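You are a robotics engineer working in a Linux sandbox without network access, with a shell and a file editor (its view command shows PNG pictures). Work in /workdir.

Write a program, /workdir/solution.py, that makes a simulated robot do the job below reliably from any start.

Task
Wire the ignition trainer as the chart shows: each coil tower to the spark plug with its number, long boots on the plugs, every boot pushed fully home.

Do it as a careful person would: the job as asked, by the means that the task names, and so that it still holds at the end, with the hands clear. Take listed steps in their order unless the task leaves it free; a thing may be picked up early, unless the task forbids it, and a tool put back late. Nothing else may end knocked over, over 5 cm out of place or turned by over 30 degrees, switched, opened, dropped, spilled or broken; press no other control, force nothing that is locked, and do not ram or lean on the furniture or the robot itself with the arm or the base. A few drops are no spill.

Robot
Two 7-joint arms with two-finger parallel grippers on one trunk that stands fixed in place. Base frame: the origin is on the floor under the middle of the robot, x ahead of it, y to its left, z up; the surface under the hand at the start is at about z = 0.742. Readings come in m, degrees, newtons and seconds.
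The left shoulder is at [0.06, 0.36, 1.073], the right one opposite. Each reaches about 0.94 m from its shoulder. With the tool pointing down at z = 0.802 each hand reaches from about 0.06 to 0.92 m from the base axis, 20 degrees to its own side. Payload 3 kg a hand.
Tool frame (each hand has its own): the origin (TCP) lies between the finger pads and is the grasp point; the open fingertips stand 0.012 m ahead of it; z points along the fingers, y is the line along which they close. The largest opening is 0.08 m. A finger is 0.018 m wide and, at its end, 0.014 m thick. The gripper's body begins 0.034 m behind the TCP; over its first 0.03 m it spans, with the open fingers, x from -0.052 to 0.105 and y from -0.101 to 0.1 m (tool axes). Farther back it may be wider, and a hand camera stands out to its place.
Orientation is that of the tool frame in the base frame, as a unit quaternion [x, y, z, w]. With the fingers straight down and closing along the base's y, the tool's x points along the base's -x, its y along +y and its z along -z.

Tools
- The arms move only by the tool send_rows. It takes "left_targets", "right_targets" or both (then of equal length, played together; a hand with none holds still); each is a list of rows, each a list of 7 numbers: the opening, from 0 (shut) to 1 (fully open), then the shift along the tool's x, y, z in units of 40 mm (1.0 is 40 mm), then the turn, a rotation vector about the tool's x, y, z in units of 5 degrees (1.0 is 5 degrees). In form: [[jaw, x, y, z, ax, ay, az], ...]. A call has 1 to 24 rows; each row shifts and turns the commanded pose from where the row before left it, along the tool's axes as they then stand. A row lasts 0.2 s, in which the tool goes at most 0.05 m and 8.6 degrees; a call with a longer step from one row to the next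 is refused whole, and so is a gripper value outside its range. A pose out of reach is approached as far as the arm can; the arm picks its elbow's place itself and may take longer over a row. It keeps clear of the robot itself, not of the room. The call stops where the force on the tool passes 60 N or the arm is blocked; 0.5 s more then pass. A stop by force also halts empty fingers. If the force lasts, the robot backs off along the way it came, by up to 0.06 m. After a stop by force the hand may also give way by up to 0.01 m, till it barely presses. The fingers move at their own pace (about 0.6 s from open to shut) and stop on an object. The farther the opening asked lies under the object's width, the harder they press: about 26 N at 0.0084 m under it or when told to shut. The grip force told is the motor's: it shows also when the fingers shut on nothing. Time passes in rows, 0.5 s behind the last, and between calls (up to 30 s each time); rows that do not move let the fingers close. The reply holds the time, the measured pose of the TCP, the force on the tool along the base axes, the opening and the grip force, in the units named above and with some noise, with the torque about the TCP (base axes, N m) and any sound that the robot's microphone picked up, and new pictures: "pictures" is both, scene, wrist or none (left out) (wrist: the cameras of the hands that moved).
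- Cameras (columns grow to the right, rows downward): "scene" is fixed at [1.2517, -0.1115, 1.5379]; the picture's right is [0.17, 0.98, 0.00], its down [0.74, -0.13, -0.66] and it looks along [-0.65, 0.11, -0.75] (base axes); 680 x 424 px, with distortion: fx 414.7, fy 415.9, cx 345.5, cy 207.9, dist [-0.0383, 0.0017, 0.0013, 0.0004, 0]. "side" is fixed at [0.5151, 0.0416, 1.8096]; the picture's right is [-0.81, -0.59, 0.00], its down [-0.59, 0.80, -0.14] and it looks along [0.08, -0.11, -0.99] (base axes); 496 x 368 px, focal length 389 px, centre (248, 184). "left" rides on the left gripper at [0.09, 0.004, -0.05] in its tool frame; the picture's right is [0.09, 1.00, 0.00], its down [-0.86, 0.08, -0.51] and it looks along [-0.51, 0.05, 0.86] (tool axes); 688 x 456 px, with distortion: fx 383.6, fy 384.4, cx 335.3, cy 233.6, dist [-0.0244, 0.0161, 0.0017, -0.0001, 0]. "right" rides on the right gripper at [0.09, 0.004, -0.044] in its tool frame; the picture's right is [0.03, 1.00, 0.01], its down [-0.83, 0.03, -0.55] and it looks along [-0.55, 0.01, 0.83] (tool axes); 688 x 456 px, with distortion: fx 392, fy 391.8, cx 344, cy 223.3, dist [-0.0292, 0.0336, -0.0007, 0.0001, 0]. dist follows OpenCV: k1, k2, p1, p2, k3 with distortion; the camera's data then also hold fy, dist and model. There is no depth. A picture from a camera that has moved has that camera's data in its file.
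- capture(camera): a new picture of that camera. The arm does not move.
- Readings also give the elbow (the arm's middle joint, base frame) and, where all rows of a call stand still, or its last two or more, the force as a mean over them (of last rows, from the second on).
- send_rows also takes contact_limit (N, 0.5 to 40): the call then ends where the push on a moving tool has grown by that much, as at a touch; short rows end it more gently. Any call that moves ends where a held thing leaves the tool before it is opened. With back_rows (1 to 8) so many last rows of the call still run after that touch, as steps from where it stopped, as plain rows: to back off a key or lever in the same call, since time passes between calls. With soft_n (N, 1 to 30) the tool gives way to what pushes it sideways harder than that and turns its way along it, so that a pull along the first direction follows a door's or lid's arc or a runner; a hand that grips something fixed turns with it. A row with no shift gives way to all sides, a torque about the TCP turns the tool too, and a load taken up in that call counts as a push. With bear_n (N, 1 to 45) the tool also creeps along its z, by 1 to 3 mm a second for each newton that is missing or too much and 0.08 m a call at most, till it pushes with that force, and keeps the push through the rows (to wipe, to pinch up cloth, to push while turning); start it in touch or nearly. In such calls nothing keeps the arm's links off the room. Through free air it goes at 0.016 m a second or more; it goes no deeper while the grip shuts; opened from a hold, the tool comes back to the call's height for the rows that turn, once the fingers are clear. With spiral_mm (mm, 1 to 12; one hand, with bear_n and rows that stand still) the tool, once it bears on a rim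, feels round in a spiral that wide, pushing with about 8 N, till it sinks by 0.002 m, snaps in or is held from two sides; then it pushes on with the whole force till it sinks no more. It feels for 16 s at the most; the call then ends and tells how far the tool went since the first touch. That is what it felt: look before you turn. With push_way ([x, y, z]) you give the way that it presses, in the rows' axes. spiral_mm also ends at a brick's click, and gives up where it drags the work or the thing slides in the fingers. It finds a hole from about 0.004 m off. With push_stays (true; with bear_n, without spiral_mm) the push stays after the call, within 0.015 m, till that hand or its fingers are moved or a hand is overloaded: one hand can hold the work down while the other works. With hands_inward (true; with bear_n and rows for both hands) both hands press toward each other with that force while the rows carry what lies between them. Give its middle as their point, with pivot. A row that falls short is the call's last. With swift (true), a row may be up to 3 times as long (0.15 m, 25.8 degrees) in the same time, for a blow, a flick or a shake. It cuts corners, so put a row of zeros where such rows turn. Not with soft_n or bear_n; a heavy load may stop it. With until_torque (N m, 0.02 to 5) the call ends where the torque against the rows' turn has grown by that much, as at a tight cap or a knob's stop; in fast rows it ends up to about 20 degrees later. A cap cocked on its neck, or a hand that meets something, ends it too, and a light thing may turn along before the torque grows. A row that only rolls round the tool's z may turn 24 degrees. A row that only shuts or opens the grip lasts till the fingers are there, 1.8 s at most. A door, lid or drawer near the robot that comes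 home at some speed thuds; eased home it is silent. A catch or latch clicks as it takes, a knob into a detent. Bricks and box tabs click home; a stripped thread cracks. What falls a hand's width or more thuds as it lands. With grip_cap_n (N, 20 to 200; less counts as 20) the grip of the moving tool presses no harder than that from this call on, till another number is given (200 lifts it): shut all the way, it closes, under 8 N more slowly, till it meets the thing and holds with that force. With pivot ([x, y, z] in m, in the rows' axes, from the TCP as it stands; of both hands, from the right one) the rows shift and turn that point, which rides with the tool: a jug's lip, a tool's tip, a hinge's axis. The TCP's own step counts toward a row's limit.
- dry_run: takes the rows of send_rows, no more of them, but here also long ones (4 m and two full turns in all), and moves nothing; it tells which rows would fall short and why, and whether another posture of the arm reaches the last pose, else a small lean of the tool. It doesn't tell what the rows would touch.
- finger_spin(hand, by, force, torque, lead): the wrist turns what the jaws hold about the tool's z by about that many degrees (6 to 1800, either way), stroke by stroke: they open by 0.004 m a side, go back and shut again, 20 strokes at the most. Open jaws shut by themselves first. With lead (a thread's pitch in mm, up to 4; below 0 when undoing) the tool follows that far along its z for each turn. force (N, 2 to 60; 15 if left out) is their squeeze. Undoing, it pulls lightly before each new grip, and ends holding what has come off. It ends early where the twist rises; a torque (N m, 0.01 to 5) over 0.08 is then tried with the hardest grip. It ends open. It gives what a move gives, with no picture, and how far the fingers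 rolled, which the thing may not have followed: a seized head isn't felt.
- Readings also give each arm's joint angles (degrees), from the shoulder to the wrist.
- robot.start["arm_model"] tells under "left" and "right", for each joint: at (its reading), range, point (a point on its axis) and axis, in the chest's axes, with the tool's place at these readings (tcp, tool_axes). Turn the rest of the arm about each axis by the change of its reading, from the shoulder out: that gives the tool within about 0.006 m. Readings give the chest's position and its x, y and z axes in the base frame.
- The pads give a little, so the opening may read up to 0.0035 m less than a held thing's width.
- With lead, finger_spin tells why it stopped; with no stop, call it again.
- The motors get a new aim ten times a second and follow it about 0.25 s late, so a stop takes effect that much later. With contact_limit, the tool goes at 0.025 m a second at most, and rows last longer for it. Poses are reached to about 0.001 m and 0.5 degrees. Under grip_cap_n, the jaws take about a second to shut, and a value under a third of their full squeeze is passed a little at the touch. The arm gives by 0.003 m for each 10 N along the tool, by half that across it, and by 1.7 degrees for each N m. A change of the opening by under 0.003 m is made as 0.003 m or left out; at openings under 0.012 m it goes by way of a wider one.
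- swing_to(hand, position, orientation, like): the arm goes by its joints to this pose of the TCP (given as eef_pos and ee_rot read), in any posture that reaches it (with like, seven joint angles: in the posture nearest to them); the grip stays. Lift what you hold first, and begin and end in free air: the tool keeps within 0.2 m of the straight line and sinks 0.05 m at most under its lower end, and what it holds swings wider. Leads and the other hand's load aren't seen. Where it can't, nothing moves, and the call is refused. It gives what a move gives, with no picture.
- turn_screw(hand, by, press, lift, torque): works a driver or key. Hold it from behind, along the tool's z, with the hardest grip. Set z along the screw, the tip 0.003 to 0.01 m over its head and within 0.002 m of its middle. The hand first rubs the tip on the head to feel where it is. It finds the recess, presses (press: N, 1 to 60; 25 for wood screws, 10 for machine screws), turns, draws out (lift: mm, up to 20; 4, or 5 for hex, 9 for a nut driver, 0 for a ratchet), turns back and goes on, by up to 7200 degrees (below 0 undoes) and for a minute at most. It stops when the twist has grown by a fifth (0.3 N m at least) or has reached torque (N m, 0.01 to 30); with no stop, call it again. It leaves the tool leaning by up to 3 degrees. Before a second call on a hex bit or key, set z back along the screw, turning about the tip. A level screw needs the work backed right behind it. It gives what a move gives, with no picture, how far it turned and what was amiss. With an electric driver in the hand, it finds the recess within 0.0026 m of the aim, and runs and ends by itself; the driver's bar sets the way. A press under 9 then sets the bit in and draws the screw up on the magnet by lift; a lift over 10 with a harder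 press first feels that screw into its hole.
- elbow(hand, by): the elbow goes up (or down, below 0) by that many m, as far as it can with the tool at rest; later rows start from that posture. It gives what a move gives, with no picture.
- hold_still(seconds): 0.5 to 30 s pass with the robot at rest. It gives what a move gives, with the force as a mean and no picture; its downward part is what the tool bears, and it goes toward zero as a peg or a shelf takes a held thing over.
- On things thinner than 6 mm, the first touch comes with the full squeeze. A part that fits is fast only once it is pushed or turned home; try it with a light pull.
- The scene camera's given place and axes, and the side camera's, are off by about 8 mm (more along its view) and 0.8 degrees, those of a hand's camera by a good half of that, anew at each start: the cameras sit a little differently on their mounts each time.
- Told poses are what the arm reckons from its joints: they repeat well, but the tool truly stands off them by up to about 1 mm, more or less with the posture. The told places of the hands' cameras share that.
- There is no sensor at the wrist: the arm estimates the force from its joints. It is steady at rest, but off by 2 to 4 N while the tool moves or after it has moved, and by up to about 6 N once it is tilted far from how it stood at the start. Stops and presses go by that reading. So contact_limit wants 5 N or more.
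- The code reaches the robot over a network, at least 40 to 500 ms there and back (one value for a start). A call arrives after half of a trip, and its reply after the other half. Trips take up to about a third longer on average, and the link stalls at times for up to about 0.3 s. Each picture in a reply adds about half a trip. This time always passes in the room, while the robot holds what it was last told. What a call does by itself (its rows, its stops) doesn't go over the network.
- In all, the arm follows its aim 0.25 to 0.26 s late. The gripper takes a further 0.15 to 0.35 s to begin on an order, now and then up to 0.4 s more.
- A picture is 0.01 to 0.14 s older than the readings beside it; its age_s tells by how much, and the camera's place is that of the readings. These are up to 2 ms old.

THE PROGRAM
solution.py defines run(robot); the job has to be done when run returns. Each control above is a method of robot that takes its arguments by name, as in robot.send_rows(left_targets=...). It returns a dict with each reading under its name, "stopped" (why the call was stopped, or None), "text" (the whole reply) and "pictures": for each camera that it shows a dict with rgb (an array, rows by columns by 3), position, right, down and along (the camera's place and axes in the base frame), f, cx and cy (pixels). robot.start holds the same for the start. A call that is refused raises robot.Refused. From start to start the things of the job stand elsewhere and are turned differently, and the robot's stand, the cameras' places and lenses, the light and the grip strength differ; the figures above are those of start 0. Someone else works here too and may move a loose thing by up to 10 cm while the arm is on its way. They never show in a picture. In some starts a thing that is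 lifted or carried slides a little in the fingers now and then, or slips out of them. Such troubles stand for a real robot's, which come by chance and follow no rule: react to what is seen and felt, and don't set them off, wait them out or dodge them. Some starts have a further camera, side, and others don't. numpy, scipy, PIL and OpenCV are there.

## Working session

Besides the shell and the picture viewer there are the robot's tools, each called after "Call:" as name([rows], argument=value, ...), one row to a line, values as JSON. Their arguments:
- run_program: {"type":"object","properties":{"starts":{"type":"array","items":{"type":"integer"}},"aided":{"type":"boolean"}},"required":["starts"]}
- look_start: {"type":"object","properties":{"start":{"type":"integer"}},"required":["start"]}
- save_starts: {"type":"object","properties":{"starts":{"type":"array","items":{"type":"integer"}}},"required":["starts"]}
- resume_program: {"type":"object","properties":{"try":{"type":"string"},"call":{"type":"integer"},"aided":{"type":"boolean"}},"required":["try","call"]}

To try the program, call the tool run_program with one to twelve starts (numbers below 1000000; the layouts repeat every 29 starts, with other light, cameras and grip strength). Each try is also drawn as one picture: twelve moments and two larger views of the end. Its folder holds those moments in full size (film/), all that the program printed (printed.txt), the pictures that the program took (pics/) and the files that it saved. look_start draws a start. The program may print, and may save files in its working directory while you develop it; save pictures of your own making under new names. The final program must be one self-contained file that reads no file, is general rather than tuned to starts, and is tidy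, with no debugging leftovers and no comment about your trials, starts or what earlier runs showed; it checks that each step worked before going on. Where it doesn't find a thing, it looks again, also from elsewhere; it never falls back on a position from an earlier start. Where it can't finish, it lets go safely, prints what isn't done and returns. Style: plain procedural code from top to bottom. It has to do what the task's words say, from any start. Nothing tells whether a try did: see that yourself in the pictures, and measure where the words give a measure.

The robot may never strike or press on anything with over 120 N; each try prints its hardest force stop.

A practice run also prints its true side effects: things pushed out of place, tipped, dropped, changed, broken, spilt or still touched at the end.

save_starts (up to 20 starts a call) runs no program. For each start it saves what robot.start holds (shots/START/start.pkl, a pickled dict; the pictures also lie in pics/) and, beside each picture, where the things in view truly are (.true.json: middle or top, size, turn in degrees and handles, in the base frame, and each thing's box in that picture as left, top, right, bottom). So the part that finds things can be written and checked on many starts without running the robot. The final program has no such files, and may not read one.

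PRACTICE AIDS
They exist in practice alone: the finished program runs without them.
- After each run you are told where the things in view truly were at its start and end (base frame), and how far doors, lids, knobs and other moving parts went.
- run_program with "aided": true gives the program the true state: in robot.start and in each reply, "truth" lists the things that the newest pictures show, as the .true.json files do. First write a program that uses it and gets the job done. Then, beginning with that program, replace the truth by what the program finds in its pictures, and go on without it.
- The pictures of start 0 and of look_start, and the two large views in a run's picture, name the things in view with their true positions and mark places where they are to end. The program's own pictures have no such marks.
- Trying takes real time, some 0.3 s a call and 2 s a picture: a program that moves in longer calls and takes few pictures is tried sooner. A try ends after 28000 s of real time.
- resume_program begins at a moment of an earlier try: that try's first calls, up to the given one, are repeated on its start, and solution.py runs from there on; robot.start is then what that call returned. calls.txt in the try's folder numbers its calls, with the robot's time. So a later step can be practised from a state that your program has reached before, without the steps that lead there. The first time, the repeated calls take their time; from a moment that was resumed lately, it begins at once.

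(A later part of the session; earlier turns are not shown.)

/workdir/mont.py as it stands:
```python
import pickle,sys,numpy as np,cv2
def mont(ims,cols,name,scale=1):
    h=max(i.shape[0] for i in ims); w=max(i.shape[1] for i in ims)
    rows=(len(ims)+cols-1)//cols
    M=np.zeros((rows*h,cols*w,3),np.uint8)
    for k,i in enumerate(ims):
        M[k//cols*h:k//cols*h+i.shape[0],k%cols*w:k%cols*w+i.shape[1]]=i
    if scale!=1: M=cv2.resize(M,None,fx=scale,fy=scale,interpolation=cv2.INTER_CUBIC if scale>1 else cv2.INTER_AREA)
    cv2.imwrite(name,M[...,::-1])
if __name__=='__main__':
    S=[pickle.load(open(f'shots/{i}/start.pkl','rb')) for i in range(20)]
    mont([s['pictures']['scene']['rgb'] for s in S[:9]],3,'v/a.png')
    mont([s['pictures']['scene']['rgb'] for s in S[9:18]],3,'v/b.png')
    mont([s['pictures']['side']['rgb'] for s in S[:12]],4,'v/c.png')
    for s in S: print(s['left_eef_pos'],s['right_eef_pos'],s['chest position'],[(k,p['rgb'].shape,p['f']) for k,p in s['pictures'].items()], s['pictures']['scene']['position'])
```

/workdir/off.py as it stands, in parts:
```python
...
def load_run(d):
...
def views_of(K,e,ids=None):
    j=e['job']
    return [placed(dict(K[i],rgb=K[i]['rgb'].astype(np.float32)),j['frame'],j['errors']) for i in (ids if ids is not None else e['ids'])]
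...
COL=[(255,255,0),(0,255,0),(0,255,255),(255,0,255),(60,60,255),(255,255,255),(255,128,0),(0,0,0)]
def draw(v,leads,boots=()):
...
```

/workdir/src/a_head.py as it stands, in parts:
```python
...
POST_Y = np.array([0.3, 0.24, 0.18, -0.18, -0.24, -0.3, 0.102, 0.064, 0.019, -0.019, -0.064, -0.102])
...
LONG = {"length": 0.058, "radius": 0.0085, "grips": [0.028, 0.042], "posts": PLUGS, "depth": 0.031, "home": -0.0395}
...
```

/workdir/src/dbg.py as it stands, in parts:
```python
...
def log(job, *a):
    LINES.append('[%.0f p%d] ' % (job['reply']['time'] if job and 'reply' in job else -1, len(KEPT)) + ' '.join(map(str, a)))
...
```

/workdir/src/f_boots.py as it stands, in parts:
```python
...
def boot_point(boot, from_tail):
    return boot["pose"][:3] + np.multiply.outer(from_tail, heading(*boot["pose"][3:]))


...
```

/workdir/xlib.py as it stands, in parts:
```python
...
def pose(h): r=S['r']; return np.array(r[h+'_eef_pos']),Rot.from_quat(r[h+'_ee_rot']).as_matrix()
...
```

Call:
run_program(starts=[6,19])

```text
start 6: the program ran to its end; ended at 1347 s after 489 calls; force stops 1, the hardest at 89 N; side effects: none; picture: runs/009_start6/film.png
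truly, at the start (base frame, m): ignition lead middle [0.474, 0.346, 0.75]; long boot middle [0.374, 0.27, 0.751], turned 166.0 degrees; short boot middle [0.409, 0.23, 0.751], turned 134.0 degrees; ignition lead middle [0.319, -0.03, 0.745]; long boot middle [0.335, 0.093, 0.749], turned -169.0 degrees; short boot middle [0.362, 0.093, 0.751], turned 145.0 degrees; ignition lead middle [0.374, -0.332, 0.745]; long boot middle [0.291, -0.226, 0.749], turned -141.0 degrees; short boot middle [0.409, -0.195, 0.751], turned 106.0 degrees; ignition lead middle [0.51, 0.357, 0.75]; long boot middle [0.515, 0.233, 0.752], turned -153.0 degrees; short boot middle [0.559, 0.234, 0.751], turned -168.0 degrees; ignition lead middle [0.419, 0.055, 0.745]; long boot middle [0.421, -0.073, 0.749], turned 27.0 degrees; short boot middle [0.466, -0.053, 0.751], turned -165.0 degrees; ignition lead middle [0.467, -0.386, 0.745]
truly, at the end (base frame, m): ignition lead middle [0.488, -0.121, 0.785]; long boot middle [0.567, -0.272, 0.792], turned 88.0 degrees; short boot middle [0.59, 0.03, 0.793], turned -68.0 degrees; ignition lead middle [0.372, -0.105, 0.776]; long boot middle [0.213, -0.074, 0.637], turned -104.0 degrees; short boot middle [0.584, -0.135, 0.793], turned -93.0 degrees; ignition lead middle [0.374, -0.333, 0.745]; long boot middle [0.29, -0.227, 0.75], turned 43.0 degrees; short boot middle [0.409, -0.195, 0.751], turned 69.0 degrees; ignition lead middle [0.48, -0.118, 0.781]; long boot middle [0.535, -0.011, 0.784], turned -16.0 degrees; short boot middle [0.497, 0.006, 0.757], turned -49.0 degrees; ignition lead middle [0.466, -0.103, 0.767]; long boot middle [0.572, -0.212, 0.793], turned -101.0 degrees; short boot middle [0.587, -0.053, 0.793], turned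 -137.0 degrees; ignition lead middle [0.372, -0.203, 0.753]
Not done: no boot is home on plug 1, plug 3, plug 5, plug 6, tower 1, tower 5, tower 3
time 1346 plans 22 failed 6 pics 193

start 19: the program ran to its end; ended at 1171 s after 507 calls; force stops 0; side effects: none; picture: runs/009_start19/film.png
truly, at the start (base frame, m): ignition lead middle [0.422, 0.325, 0.735]; long boot middle [0.37, 0.212, 0.739], turned -146.0 degrees; short boot middle [0.414, 0.192, 0.741], turned 136.0 degrees; ignition lead middle [0.449, -0.13, 0.739]; long boot middle [0.441, -0.016, 0.743], turned -99.0 degrees; short boot middle [0.423, -0.053, 0.741], turned 47.0 degrees; ignition lead middle [0.443, -0.367, 0.735]; long boot middle [0.421, -0.244, 0.739], turned -153.0 degrees; short boot middle [0.47, -0.236, 0.741], turned 145.0 degrees; ignition lead middle [0.625, 0.247, 0.735]; long boot middle [0.586, 0.132, 0.739], turned -140.0 degrees; short boot middle [0.631, 0.112, 0.741], turned 93.0 degrees; ignition lead middle [0.559, -0.028, 0.735]; long boot middle [0.532, -0.149, 0.739], turned -148.0 degrees; short boot middle [0.577, -0.161, 0.741], turned 107.0 degrees; ignition lead middle [0.551, -0.349, 0.735]
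truly, at the end (base frame, m): ignition lead middle [0.446, 0.06, 0.765]; long boot middle [0.268, 0.003, 0.683], turned -125.0 degrees; short boot middle [0.645, 0.022, 0.784], turned -40.0 degrees; ignition lead middle [0.454, -0.131, 0.739]; long boot middle [0.443, -0.019, 0.743], turned -75.0 degrees; short boot middle [0.424, -0.055, 0.741], turned 59.0 degrees; ignition lead middle [0.448, -0.366, 0.735]; long boot middle [0.423, -0.243, 0.74], turned 148.0 degrees; short boot middle [0.456, -0.237, 0.741], turned -177.0 degrees; ignition lead middle [0.534, 0.052, 0.763]; long boot middle [0.631, 0.136, 0.783], turned -113.0 degrees; short boot middle [0.646, -0.023, 0.783], turned -148.0 degrees; ignition lead middle [0.56, -0.028, 0.735]; long boot middle [0.54, -0.148, 0.74], turned 117.0 degrees; short boot middle [0.577, -0.16, 0.741], turned 112.0 degrees; ignition lead middle [0.549, -0.138, 0.768]
Not done: no boot is home on plug 1, plug 3, plug 4, plug 6, tower 1, tower 3, tower 6
time 1171 plans 22 failed 2 pics 186
```

```bash
cd /workdir; grep -v 'contact_limit.: [0-9]*}  *$' runs/009_start19/log.txt | tail -n +14 | grep -v survey | cut -c1-200 | head -70
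```

```text
[36 p10] fit [12, 12, 11, 10, 8, 9, 10, 9, 8, 9] [0.171  0.5487 1.566 ] [ 0.6519 -0.0417  0.7302  3.583   0.0008  0.0036 -0.0029 -0.5151  0.1449 -0.3508 -0.0013 -0.0006  0.0031  0.0159  0.2022  0.1336
[-1 p10] digits [1 3 5 2 4 6 1 4 5 2 3 6] [0.88 0.94 0.87 0.93 0.87 0.84 0.95 0.9  0.87 0.97 0.95 0.9 ] [0.54 0.4  0.27 0.44 0.68 0.2  0.59 0.71 0.19 0.46 0.36 0.26]
[69 p16] PLAN right long boot post 3 cost -2.4 (-126.8 -176.6 14.0 82 0 0) -> (-11.5 -180.0 57.6 0 0 0)
[73 p17] boot again (-130.8 -204.3 8.8 82 0) (-130.8 -204.5 8.7 82 -0) 1.02 0.94
[77 p17] shut depth 5.5 (5.5) squeeze 1.1 57.1
[87 p18] in hand -0.0005000000000000109
[98 p18]     right (-10.9 -180.4 58.0 -0 -3 0) F [-0.  2. -1.] gap 0.0158 {'bear_n': 30, 'spiral_mm': 6} stopped in row 4 (right hand): it sank and bears again, or is held from two sides; the commande
[98 p18] short by -0.1 off (0.1 -0.4 0.0 -0 -3 0)
[101 p19] home? 3 -1.0408340855860843e-17
[129 p25] PLAN right short cable 133 post None cost -5.2 (-146.7 -221.8 13.5 -2 0 0) -> (-277.4 -182.0 12.5 -27 0 0)
[132 p26] cable again [1.37 1.35 1.22 0.31 0.28 0.17 0.   0.08 0.29 0.31 0.69 1.33 1.37]
[136 p26] shut depth 3.4 (3.0) squeeze 1.3 57.1
[177 p32] PLAN left short boot post 9 cost -10.5 (-262.4 -256.6 27.5 252 7 0) -> (4.0 -19.0 55.5 0 0 0)
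[182 p33] boot again (-254.8 -233.4 21.7 252 7) (-254.6 -233.2 20.6 249 3) 0.62 0.38
[182 p33] FAILED
[210 p39] PLAN left short boot post 9 cost -6.3 (-259.4 -257.4 21.8 257 7 0) -> (3.6 -19.0 55.5 0 8 0)
[214 p40] boot again (-254.0 -233.4 19.4 257 -1) (-253.9 -233.4 19.2 257 -3) 0.64 0.42
[214 p40] FAILED
[242 p46] PLAN right short cable 175 post None cost -5.1 (-230.9 -66.7 20.7 32 0 0) -> (-193.9 -114.6 12.5 57 0 0)
[245 p47] cable again [1.27 1.24 0.98 0.32 0.3  0.19 0.03 0.15 0.29 0.36 0.99 1.36 1.38]
[250 p47] shut depth 3.2 (3.0) squeeze 1.6 57.2
[276 p51] PLAN right short boot post 9 cost -6.9 (-214.0 -280.3 14.5 279 0 0) -> (3.6 -19.0 55.5 0 8 0)
[280 p52] boot again (-217.8 -255.8 14.8 279 -8) (-217.5 -255.6 14.8 279 -8) 0.7 0.66
[284 p52]     right (-213.1 -279.8 19.6 -81 0 -0) F [1. 1. 6.] gap 0.0278 {'contact_limit': 8} stopped in row 3 (right hand): the force on the tool changed by as much as was asked; the commanded pose 
[286 p52] shut depth 8.2 (3.0) squeeze 0.3 56.9
[304 p53] in hand -0.0025000000000000126
[313 p53]     right (2.5 -19.3 60.8 0 5 0) F [ 3.  2. -1.] gap 0.0186 {'bear_n': 30, 'spiral_mm': 6} stopped in row 4 (right hand): it sank and bears again, or is held from two sides; the commanded po
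[313 p53] short by 2.8 off (-2.8 -0.3 0.2 0 -3 0)
[315 p54] home? 9 -0.00025000000000001063
[353 p62] PLAN left long cable 147 post None cost -1.0 (-34.5 353.2 14.4 -76 15 0) -> (-120.4 354.2 14.4 -76 15 0)
[357 p63] cable again [1.37 1.35 1.15 0.44 0.29 0.26 0.01 0.02 0.12 0.22 0.37 1.04 1.35]
[362 p63] shut depth 9.6 (8.7) squeeze 1.2 57.2
[400 p69] PLAN left long cable 119 post None cost -0.5 (-110.5 324.3 12.5 -66 0 0) -> (-144.6 351.9 12.5 -91 0 0)
[403 p70] cable again [1.37 1.35 1.14 0.41 0.29 0.22 0.03 0.07 0.24 0.31 0.65 1.21 1.36]
[407 p70] shut depth 8.9 (8.0) squeeze 1.6 56.8
[433 p74] PLAN left long boot post 2 cost -2.7 (-159.0 205.5 14.1 257 0 0) -> (-11.5 180.0 57.5 0 0 0)
[438 p75] boot again (-152.6 232.8 8.8 257 0) (-152.1 232.2 7.9 256 3) 0.98 0.89
[443 p75] shut depth 5.0 (5.5) squeeze 1.2 56.5
[453 p76] in hand 0.0007499999999999903
[465 p76]     left (-11.6 179.7 57.9 -0 -2 0) F [-2.  3. -2.] gap 0.0158 {'bear_n': 30, 'spiral_mm': 6} stopped in row 4 (left hand): it sank and bears again, or is held from two sides; the commanded 
[465 p76] short by -0.7 off (0.7 -0.3 0.4 -0 -2 0)
[467 p77] home? 2 0.0007499999999999903
[485 p81] PLAN left short cable 91 post None cost -5.8 (-113.5 221.3 14.4 189 -15 0) -> (-240.4 180.8 14.4 189 -15 0)
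[492 p82] cable again [1.37 0.94 0.33 0.31 0.18 0.02 0.16 0.27 0.29 0.95 1.32 1.35 1.37]
[495 p82]     left (-114.1 219.7 15.4 -171 -15 -0) F [-0.  1. -2.] gap 0.0225 {'contact_limit': 8} stopped in row 3 (left hand): the force on the tool changed by as much as was asked; the commanded po
[496 p82] shut depth 10.4 (9.3) squeeze 1.2 57.6
[515 p82]     left (-262.4 132.6 262.0 -0 -8 -0) F [-0.  2. -2.] gap 0.08 {}  HEARD thud
[515 p82]     right (-277.1 -122.9 354.2 0 -8 -0) F [2. 1. 2.] gap 0.0795 {}  HEARD thud
[536 p88] PLAN left short boot post 8 cost -10.2 (-96.5 302.6 20.0 34 9 -6) -> (4.0 19.0 55.5 0 0 0)
[539 p89] boot again (-116.4 288.7 13.3 34 9) (-116.5 288.0 11.6 31 -3) 0.86 0.76
[544 p89] shut depth 7.4 (7.4) squeeze 0.4 57.0
[561 p90] in hand 0.0022499999999999916
[566 p90]     left (-1.8 18.4 59.1 -0 -2 0) F [-3.  1. -3.] gap 0.0186 {'bear_n': 30, 'spiral_mm': 6} stopped in row 4 (left hand): it sank and bears again, or is held from two sides; the commanded po
[566 p90] short by 3.6 off (-3.6 -0.6 -0.8 -0 -2 0)
[583 p90]     left (-0.7 18.4 59.3 -0 -2 0) F [-5. -2. -3.] gap 0.0186 {'bear_n': 45, 'spiral_mm': 1}  
[586 p91] home? 8 -0.002750000000000013
[608 p91]     left (-33.2 19.4 54.6 -0 -0 0) F [-6.  1. -2.] gap 0.0092 {'bear_n': 45, 'spiral_mm': 1}  
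[611 p92] home? 8 -0.002750000000000013
[633 p92]     left (-32.9 18.7 54.6 -0 -0 1) F [-7. -1. -1.] gap 0.0089 {'bear_n': 45, 'spiral_mm': 1}  
[636 p93] home? 8 -0.0015000000000000117
[653 p97] PLAN left short boot post 7 cost 0.5 (-223.3 242.0 14.2 257 -1 0) -> (4.0 64.0 55.5 0 0 0)
[658 p98] boot again (-217.8 266.4 11.6 257 -1) (-217.5 266.2 10.7 257 0) 0.9 0.81
[662 p98] shut depth 5.0 (4.5) squeeze 0.3 56.9
[679 p99] in hand -1.0408340855860843e-17
[689 p99]     left (3.9 63.7 57.2 0 -2 1) F [-2.  2. -3.] gap 0.0184 {'bear_n': 30, 'spiral_mm': 6} stopped in row 4 (left hand): it sank and bears again, or is held from two sides; the commanded pose
[689 p99] short by 0.1 off (-0.1 -0.3 -0.3 0 -2 1)
[692 p100] home? 7 -0.00025000000000001063
[709 p104] PLAN left long cable 35 post None cost -2.6 (-52.5 68.1 53.5 -11 0 0) -> (-308.9 72.3 12.5 -11 0 0)
[712 p105] cable again [1.39 1.37 1.06 0.45 0.31 0.21 0.06 0.17 0.29 0.33 0.93 1.27 1.39]
[717 p105] shut depth 2.9 (3.0) squeeze 1.2 57.2
```

```bash
cd /workdir; cat > story.py <<'EOF'
"""story.py run [first [last]] : top-view sketch of each survey with the plan"""
from off import *
d=sys.argv[1]; K,E=load_run(d)
S=[(e,E[i+1] if i+1<len(E) and E[i+1]['kind']=='plan' else None) for i,e in enumerate(E) if e['kind']=='survey']
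a=int(sys.argv[2]) if len(sys.argv)>2 else 0; b=int(sys.argv[3]) if len(sys.argv)>3 else len(S)
ims=[]; c=.0023
px=lambda p:(np.stack([(.55-p[...,1])/c,(.09-p[...,0])/c],-1)*8).astype(np.int32)
for n,(e,p) in list(enumerate(S))[a:b]:
    im=np.full((int(.55/c),int(1.1/c),3),90,np.uint8); im[-1]=0; im[:,-1]=0
    for y in POST_Y: cv2.polylines(im,[px(np.array([[0,y],[.04,y]]))],False,(200,200,200),2,cv2.LINE_AA,3)
    cv2.polylines(im,[px(np.array([[e['job'].get('edge',-.345),-1],[e['job'].get('edge',-.345),1]]))],False,(40,40,40),1,cv2.LINE_AA,3)
    for l,col in zip(e['leads'],COL):
        done=all(x['post'] is not None for x in l['boots'])
        cv2.polylines(im,[px(l['cable'])],False,(200,40,40) if done else col,1,cv2.LINE_AA,3)
        for x in l['boots']: cv2.polylines(im,[px(boot_point(x,np.array([0.004,x['kind']['length']-.004])))],False,(0,0,0) if x['kind'] is LONG else (190,190,215),4 if x['score']>.45 else 1,cv2.LINE_AA,3)
    t='%d t%.0f p%d v%d'%(n,e['time'],e['ids'][0],len(e['ids']))
    if p:
        p=p['plan']; cv2.arrowedLine(im,*px(np.array([p['pose'],p['goal']])).tolist(),(255,160,0) if p['hand']=='left' else (120,200,255),1,cv2.LINE_AA,3,.08); t+=' %s %s'%(p['hand'][0],p['post'])
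    cv2.putText(im,t,(3,13),0,.45,(255,255,255),1,cv2.LINE_AA); ims.append(im)
mont(ims,3,'v/a.png')
EOF
python story.py 009_start19 0 18
```

```text
(no output)
```

View /workdir/v/a.png

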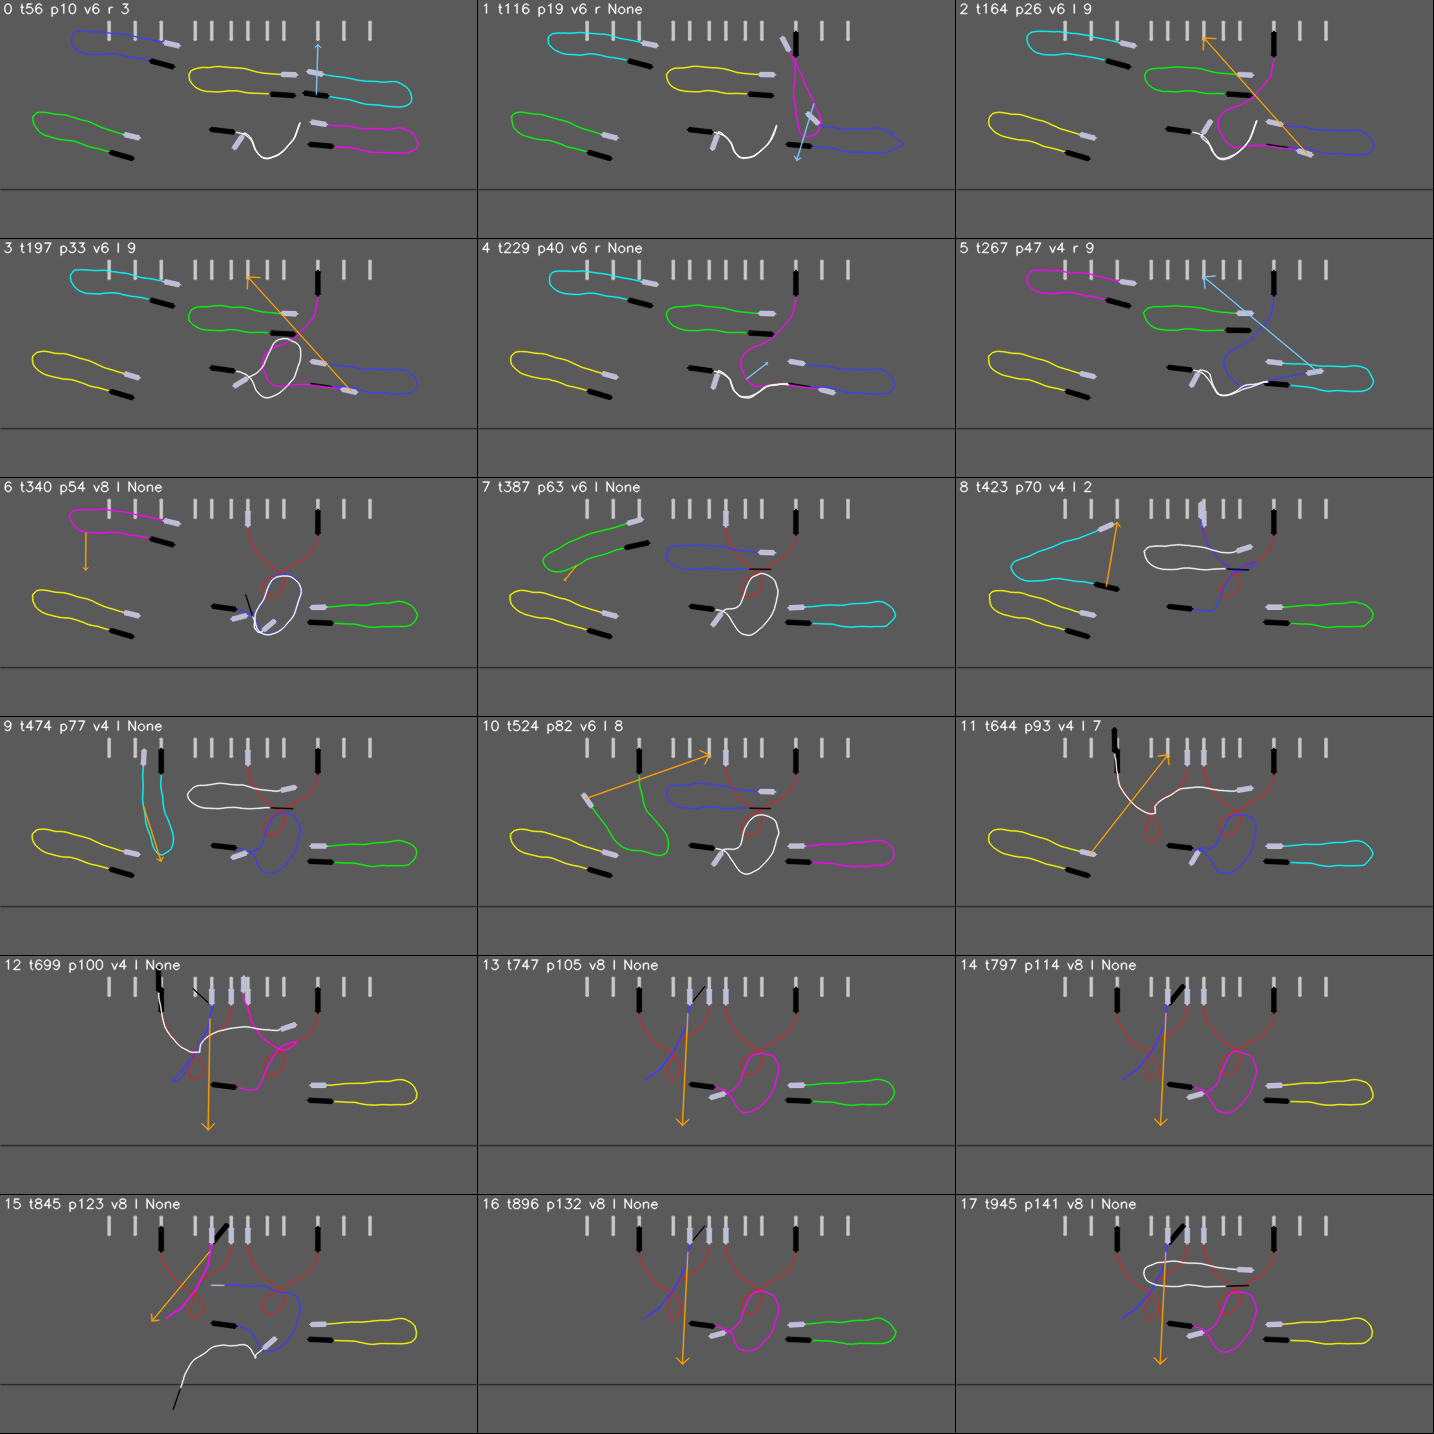

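```bash
cd /workdir; cat > pics.py <<'EOF'
"""pics.py run cols scale id id ... (suffix d: draw leads)"""
from off import *
d=sys.argv[1]; K,E=load_run(d); ims=[]
for a in sys.argv[4:]:
    i=int(a.rstrip('d')); e=[e for e in E if i in e.get('ids',[])]
    v=views_of(K,E[0],[i])[0]
    ims.append(draw(v,e[0]['leads'] if e and a.endswith('d') else []))
mont(ims,int(sys.argv[2]),'v/a.png',float(sys.argv[3]))
EOF
python pics.py 009_start19 3 .7 19 20 77 82 84 90 91 93 100 102 105 111; ls -la --time-style=full-iso runs/009_start6 runs/009_start19 | grep -E 'log|film.png|solution'; ls runs/009_start19/film
```

```text
-rw-r--r--  1 agent agent  1480289 1970-01-01 00:00:00.000000000 +0000 film.png
-rw-r--r--  1 agent agent    24354 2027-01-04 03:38:06.445536199 +0000 log.txt
-rw-r--r--  1 agent agent    51756 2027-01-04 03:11:34.020786089 +0000 solution.py
-rw-r--r--  1 agent agent  1495664 1970-01-01 00:00:00.000000000 +0000 film.png
-rw-r--r--  1 agent agent    24918 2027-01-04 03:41:45.578589345 +0000 log.txt
-rw-r--r--  1 agent agent    51756 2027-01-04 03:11:33.727035119 +0000 solution.py
00_0s.png
01_31s.png
02_87s.png
03_129s.png
04_164s.png
05_242s.png
06_320s.png
07_465s.png
08_590s.png
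09_759s.png
10_1063s.png
11_1171s.png
```

View /workdir/v/a.png

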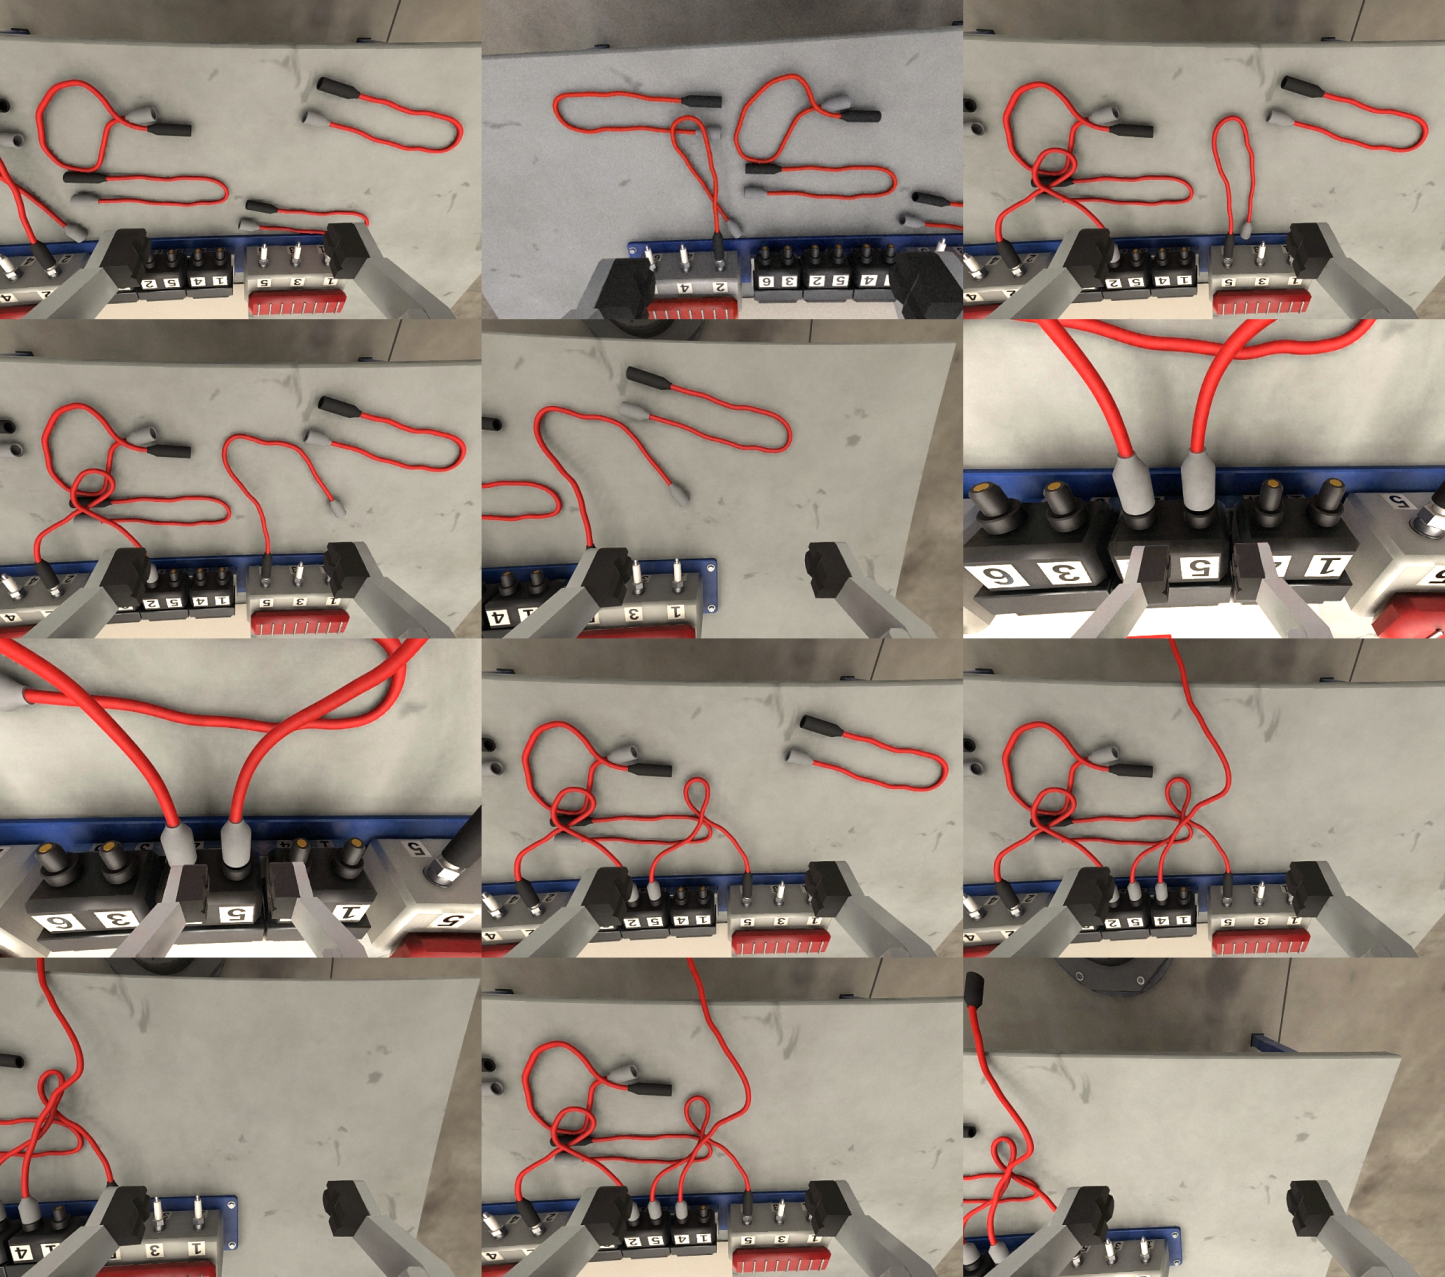

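```bash
cd /workdir; cat > lg.sh <<'EOF'
#!/bin/bash
# condensed log
grep -v 'contact_limit.: [0-9]*}  *$' /workdir/runs/$1/log.txt | grep -v -E '\] (coil|fit|digits|cable again)|^ ' | sed -E "s/stopped in row [0-9]+ \((left|right) hand\): //; s/; the commanded pose[^H]*//; s/it sank and bears again, or is held from two sides/SANK /; s/the force on the tool changed by as much as was asked/TOUCH /; s/'//g; s/  +/ /g; s/(0\.[0-9]{5})[0-9]+/\1/g"
EOF
chmod +x lg.sh; ./lg.sh 009_start19 | grep bear_n; ./lg.sh 009_start6 | grep -v -E 'survey|again' | cut -c1-150 | head -75;  python story.py 009_start6 0 21
```

```text
[98 p18] right (-10.9 -180.4 58.0 -0 -3 0) F [-0. 2. -1.] gap 0.0158 {bear_n: 30, spiral_mm: 6} SANK HEARD snap
[313 p53] right (2.5 -19.3 60.8 0 5 0) F [ 3. 2. -1.] gap 0.0186 {bear_n: 30, spiral_mm: 6} SANK HEARD snap
[465 p76] left (-11.6 179.7 57.9 -0 -2 0) F [-2. 3. -2.] gap 0.0158 {bear_n: 30, spiral_mm: 6} SANK HEARD snap
[566 p90] left (-1.8 18.4 59.1 -0 -2 0) F [-3. 1. -3.] gap 0.0186 {bear_n: 30, spiral_mm: 6} SANK 
[583 p90] left (-0.7 18.4 59.3 -0 -2 0) F [-5. -2. -3.] gap 0.0186 {bear_n: 45, spiral_mm: 1} 
[608 p91] left (-33.2 19.4 54.6 -0 -0 0) F [-6. 1. -2.] gap 0.0092 {bear_n: 45, spiral_mm: 1} 
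[633 p92] left (-32.9 18.7 54.6 -0 -0 1) F [-7. -1. -1.] gap 0.0089 {bear_n: 45, spiral_mm: 1} 
[689 p99] left (3.9 63.7 57.2 0 -2 1) F [-2. 2. -3.] gap 0.0184 {bear_n: 30, spiral_mm: 6} SANK HEARD snap
[68 p14] PLAN left short boot post 9 cost -2.0 (-119.5 -28.5 14.8 311 1 0) -> (4.0 -19.0 55.5 0 0 0)
[79 p15] shut depth 4.1 (4.5) squeeze 0.3 27.6
[89 p16] in hand 0.00074
[98 p16] left (2.7 -18.8 55.9 0 -1 1) F [-7. 3. -1.] gap 0.0187 {bear_n: 30, spiral_mm: 6} SANK HEARD snap
[98 p16] short by 0.5 off (-0.5 0.2 -0.7 0 -1 1)
[102 p17] home? 9 -0.00050
[122 p21] PLAN right long boot post 3 cost -11.0 (-157.0 -110.3 14.0 302 0 0) -> (-11.5 -180.0 57.2 0 0 0)
[132 p22] shut depth 5.4 (5.5) squeeze 0.6 26.7
[143 p23] in hand 0.00024
[151 p23] right (-11.9 -179.8 57.7 0 -1 -0) F [-5. 1. 3.] gap 0.0164 {bear_n: 30, spiral_mm: 6} SANK HEARD snap
[151 p23] short by 0.1 off (-0.1 0.2 -0.2 0 -1 -0)
[154 p24] home? 3 0.00024
[174 p28] PLAN left short boot post 7 cost -1.9 (-196.8 249.9 14.2 234 -1 0) -> (4.0 64.0 56.7 0 0 0)
[186 p29] shut depth 4.5 (4.5) squeeze 0.1 27.0
[203 p30] in hand -0.00025
[215 p30] left (5.3 64.0 56.0 -0 -1 1) F [-4. 0. -3.] gap 0.0189 {bear_n: 30, spiral_mm: 6} SANK HEARD snap
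[215 p30] short by -1.0 off (1.0 0.0 -1.0 -0 -1 1)
[218 p31] home? 7 -0.00050
[248 p37] PLAN right long boot post 4 cost -11.8 (-308.6 50.7 14.6 222 2 0) -> (-11.9 -240.0 55.5 0 8 0)
[263 p38] shut depth 2.9 (3.0) squeeze 0.6 27.1
[285 p39] in hand -0.00850
[307 p39] right (-261.2 57.8 21.5 222 2 -0) F [-0. -1. 3.] gap 0.0164 {contact_limit: 8} TOUCH 
[311 p39] FAILED
[319 p39] left (-286.7 181.9 354.0 0 -8 -0) F [-0. -0. -3.] gap 0.08 {} HEARD thud
[319 p39] right (-273.2 -118.8 271.8 39 -6 0) F [-0. 3. -1.] gap 0.08 {} HEARD thud
[359 p47] PLAN right long boot post 4 cost -11.9 (-246.9 -37.3 14.1 187 -1 0) -> (-11.5 -240.0 57.6 0 0 0)
[373 p48] shut depth 5.0 (5.5) squeeze 0.8 27.0
[392 p49] in hand -0.00175
[404 p49] right (-10.7 -239.8 57.5 -1 -2 0) F [-2. 4. -0.] gap 0.0162 {bear_n: 30, spiral_mm: 6} SANK HEARD snap
[404 p49] short by 0.9 off (-0.9 0.2 0.0 -1 -2 0)
[407 p50] home? 4 -0.00025
[450 p58] PLAN right short boot post None cost -0.7 (-4.9 -4.9 83.3 1 3 0) -> (-120.4 209.8 14.5 26 3 0)
[455 p59] FAILED
[474 p63] PLAN left long cable 49 post None cost -2.0 (-61.9 57.8 62.0 229 0 0) -> (-192.7 138.9 12.5 229 0 0)
[486 p64] shut depth 2.0 (3.0) squeeze 0.7 27.4
[488 p64] left (-55.3 53.7 68.8 -131 -0 1) F [ 7. -3. -6.] gap 0.0063 {contact_limit: 15} TOUCH 
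[512 p68] PLAN right short boot post 10 cost -4.8 (-49.5 -272.4 92.5 341 10 0) -> (4.0 -64.0 55.5 0 0 0)
[516 p69] FAILED
[560 p77] PLAN left long cable 35 post None cost -1.6 (-51.7 60.8 62.8 20 0 0) -> (-182.6 140.3 12.5 20 0 0)
[570 p78] shut depth 3.7 (3.0) squeeze 0.3 27.5
[572 p78] left (-51.4 59.5 67.0 20 0 -0) F [ 6. 1. -6.] gap 0.0067 {contact_limit: 15} TOUCH 
[621 p86] PLAN left long cable 35 post None cost -1.9 (-52.1 57.5 57.2 43 0 0) -> (-190.6 131.3 12.5 43 0 0)
[631 p87] shut depth 3.5 (3.0) squeeze 0.3 27.1
[633 p87] left (-51.9 56.1 60.8 43 -0 -0) F [ 6. -1. -5.] gap 0.0065 {contact_limit: 15} TOUCH 
[681 p95] PLAN left long cable 49 post None cost -1.1 (-61.2 53.8 60.1 37 0 0) -> (-169.1 135.7 12.5 37 0 0)
[692 p96] shut depth 2.1 (3.0) squeeze 0.7 27.0
[694 p96] left (-60.2 52.5 66.1 37 -0 -0) F [ 7. 2. -8.] gap 0.0063 {contact_limit: 15} TOUCH 
[716 p100] PLAN right long cable 49 post None cost 1.0 (-137.5 -315.5 12.5 88 0 0) -> (-253.5 -103.6 12.5 88 0 0)
[726 p101] right (-137.1 -315.1 13.0 88 -0 -0) F [0. 1. 1.] gap 0.0223 {contact_limit: 8} TOUCH 
[728 p101] shut depth 5.5 (5.0) squeeze 0.7 26.7
[791 p109] PLAN left long cable 21 post None cost -1.6 (-42.0 64.2 58.0 0 0 0) -> (-179.6 137.3 12.5 0 0 0)
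[802 p110] shut depth 3.1 (3.0) squeeze 0.7 27.6
[804 p110] left (-43.6 63.8 60.9 1 0 -0) F [ 6. 1. -6.] gap 0.0063 {contact_limit: 15} TOUCH 
[852 p118] PLAN right short boot post None cost -2.1 (-242.2 132.4 14.8 66 2 0) -> (-180.1 119.7 14.4 66 2 0)
[862 p119] shut depth 4.5 (4.5) squeeze 0.1 26.6
[918 p127] PLAN left long cable 21 post None cost -1.5 (-41.3 67.5 57.5 9 0 0) -> (-179.4 141.0 12.5 9 0 0)
[929 p128] shut depth 2.9 (3.0) squeeze 0.7 26.9
[930 p128] left (-41.5 64.3 59.0 9 -0 0) F [ 3. -3. -6.] gap 0.0063 {contact_limit: 15} TOUCH 
[977 p136] PLAN right short cable 161 post None cost -0.3 (-203.7 -54.1 12.5 69 0 0) -> (-216.3 -165.2 12.5 144 0 0)
[986 p137] right (-202.9 -54.9 12.6 69 -0 -0) F [-1. 3. 2.] gap 0.0223 {contact_limit: 8} TOUCH 
[988 p137] shut depth 9.1 (9.1) squeeze 0.7 26.8
[992 p137] right (-212.5 -79.5 60.8 86 0 -1) F [ 8. 6. -0.] gap 0.0069 {contact_limit: 15} TOUCH 
[1040 p145] PLAN right short cable 161 post None cost -1.3 (-204.0 -53.5 12.5 80 0 0) -> (-220.6 -133.6 12.5 155 0 0)
[1050 p146] shut depth 8.0 (7.9) squeeze 0.7 27.3
[1053 p146] right (-215.0 -58.1 60.1 82 0 -0) F [ 5. 4. -1.] gap 0.0065 {contact_limit: 15} TOUCH 
[1098 p154] PLAN left long cable 203 post None cost -1.2 (-103.7 -100.3 61.9 228 -30 0) -> (-191.8 27.2 15.4 253 -30 0)
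[1111 p155] shut depth 2.8 (3.0) squeeze 0.7 27.0
[1115 p155] left (-147.0 -67.9 83.8 -123 -29 0) F [ 3. -7. -2.] gap 0.0063 {contact_limit: 15} TOUCH 
[1122 p155] left (-175.4 -44.7 190.8 -105 -26 -1) F [ 1. 2. -1.] gap 0.08 {} the force on the tool passed its limit at 89 N (the readings are from aft
[1122 p155] right (-277.2 -455.8 307.4 -0 -15 -0) F [-1. 2. -0.] gap 0.08 {} the force on the tool passed its limit at 89 N (the readings are from aft
[1161 p163] PLAN left short boot post 8 cost -2.6 (-4.1 -7.2 80.4 2 2 0) -> (4.0 19.0 55.5 0 0 0)
[1166 p164] FAILED
[1209 p172] PLAN right short boot post 11 cost -0.7 (-176.4 120.5 14.7 53 2 0) -> (4.0 -102.0 55.5 0 0 0)
[1220 p173] shut depth 2.6 (3.0) squeeze 0.1 26.9
[1237 p174] in hand -0.00200
```

View /workdir/v/a.png

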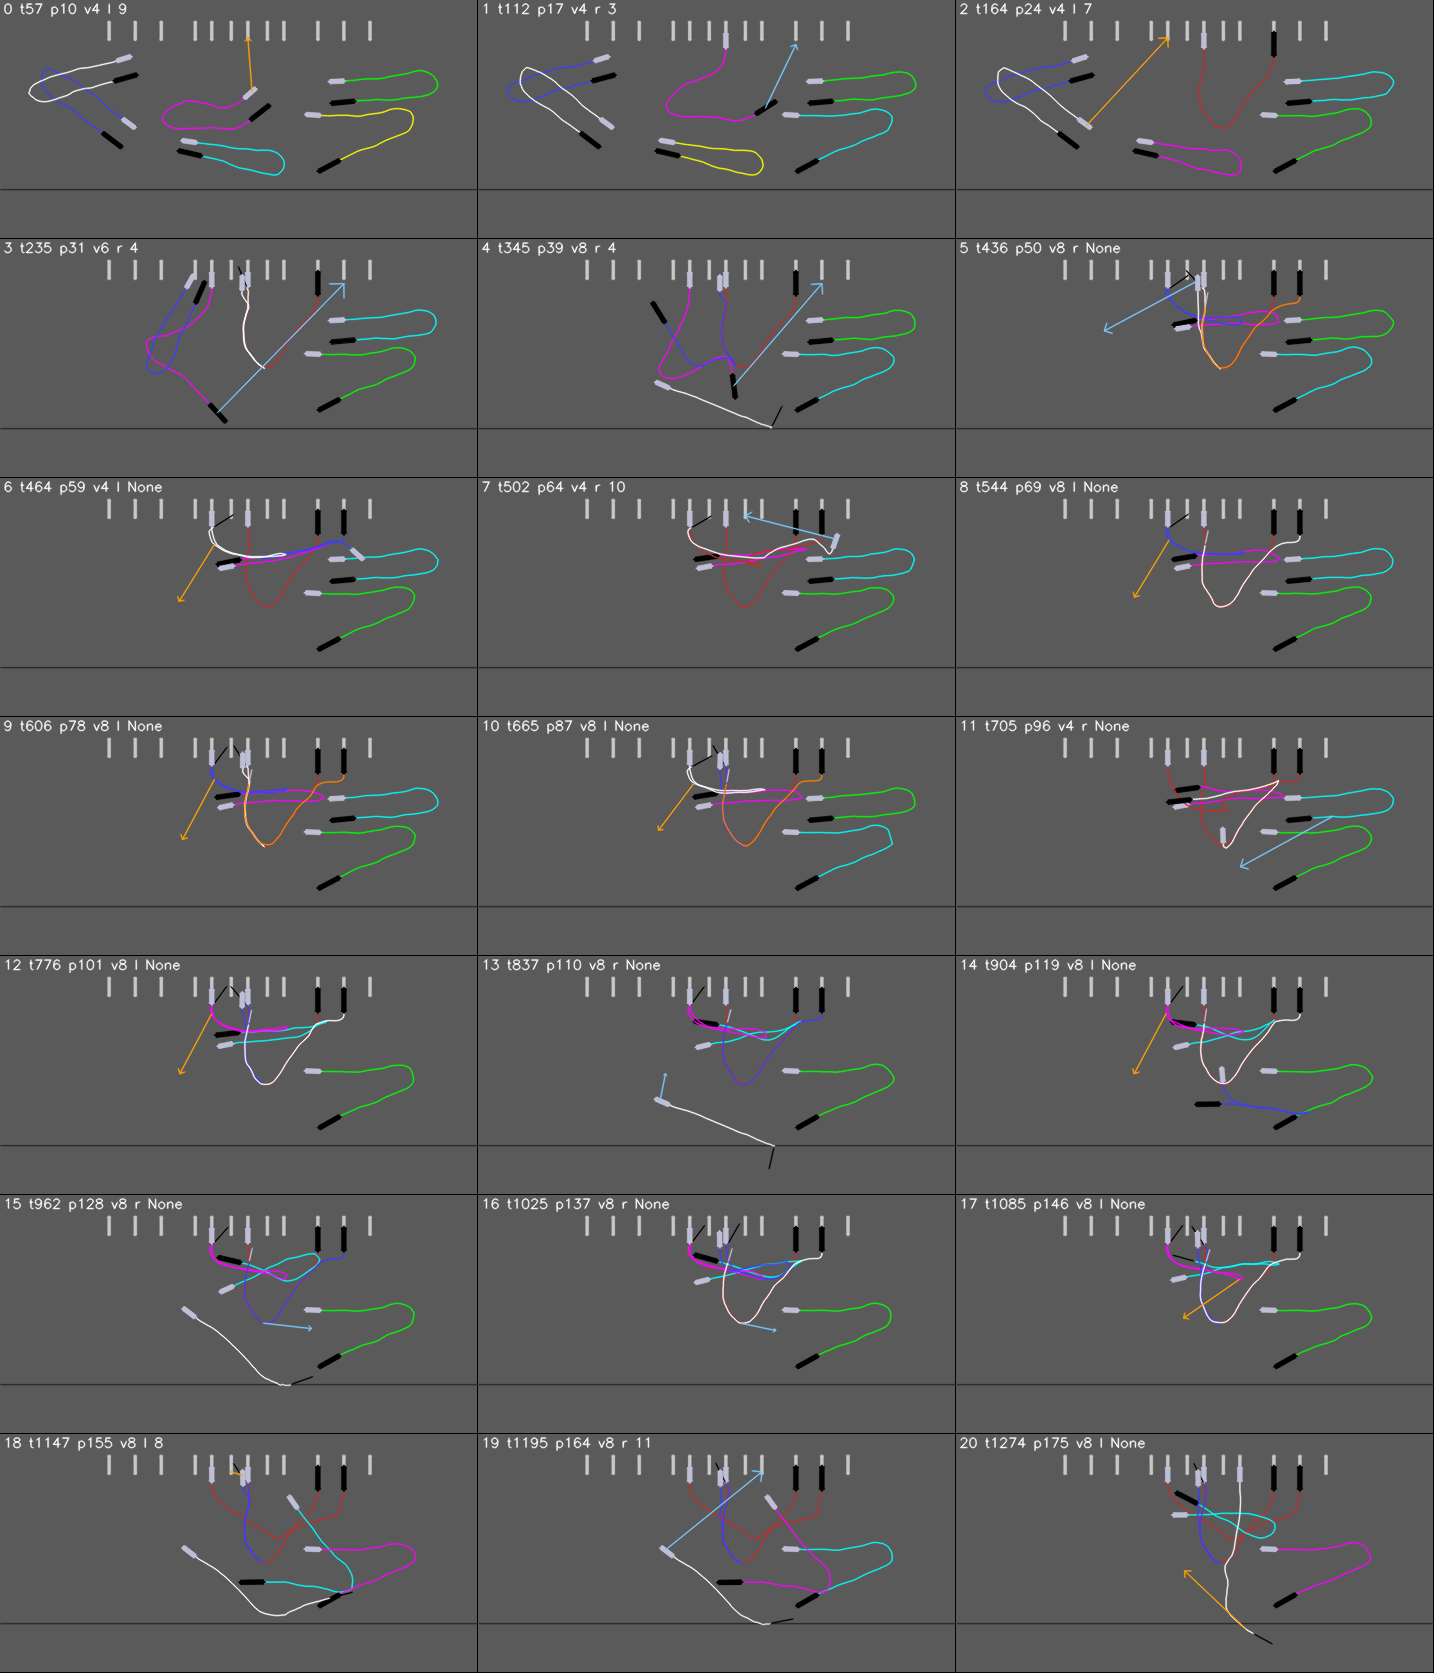

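```bash
cd /workdir; python pics.py 009_start6 3 .7 24 31 38 39 50 51 101 102 146 154 156 176
```

```text
(no output)
```

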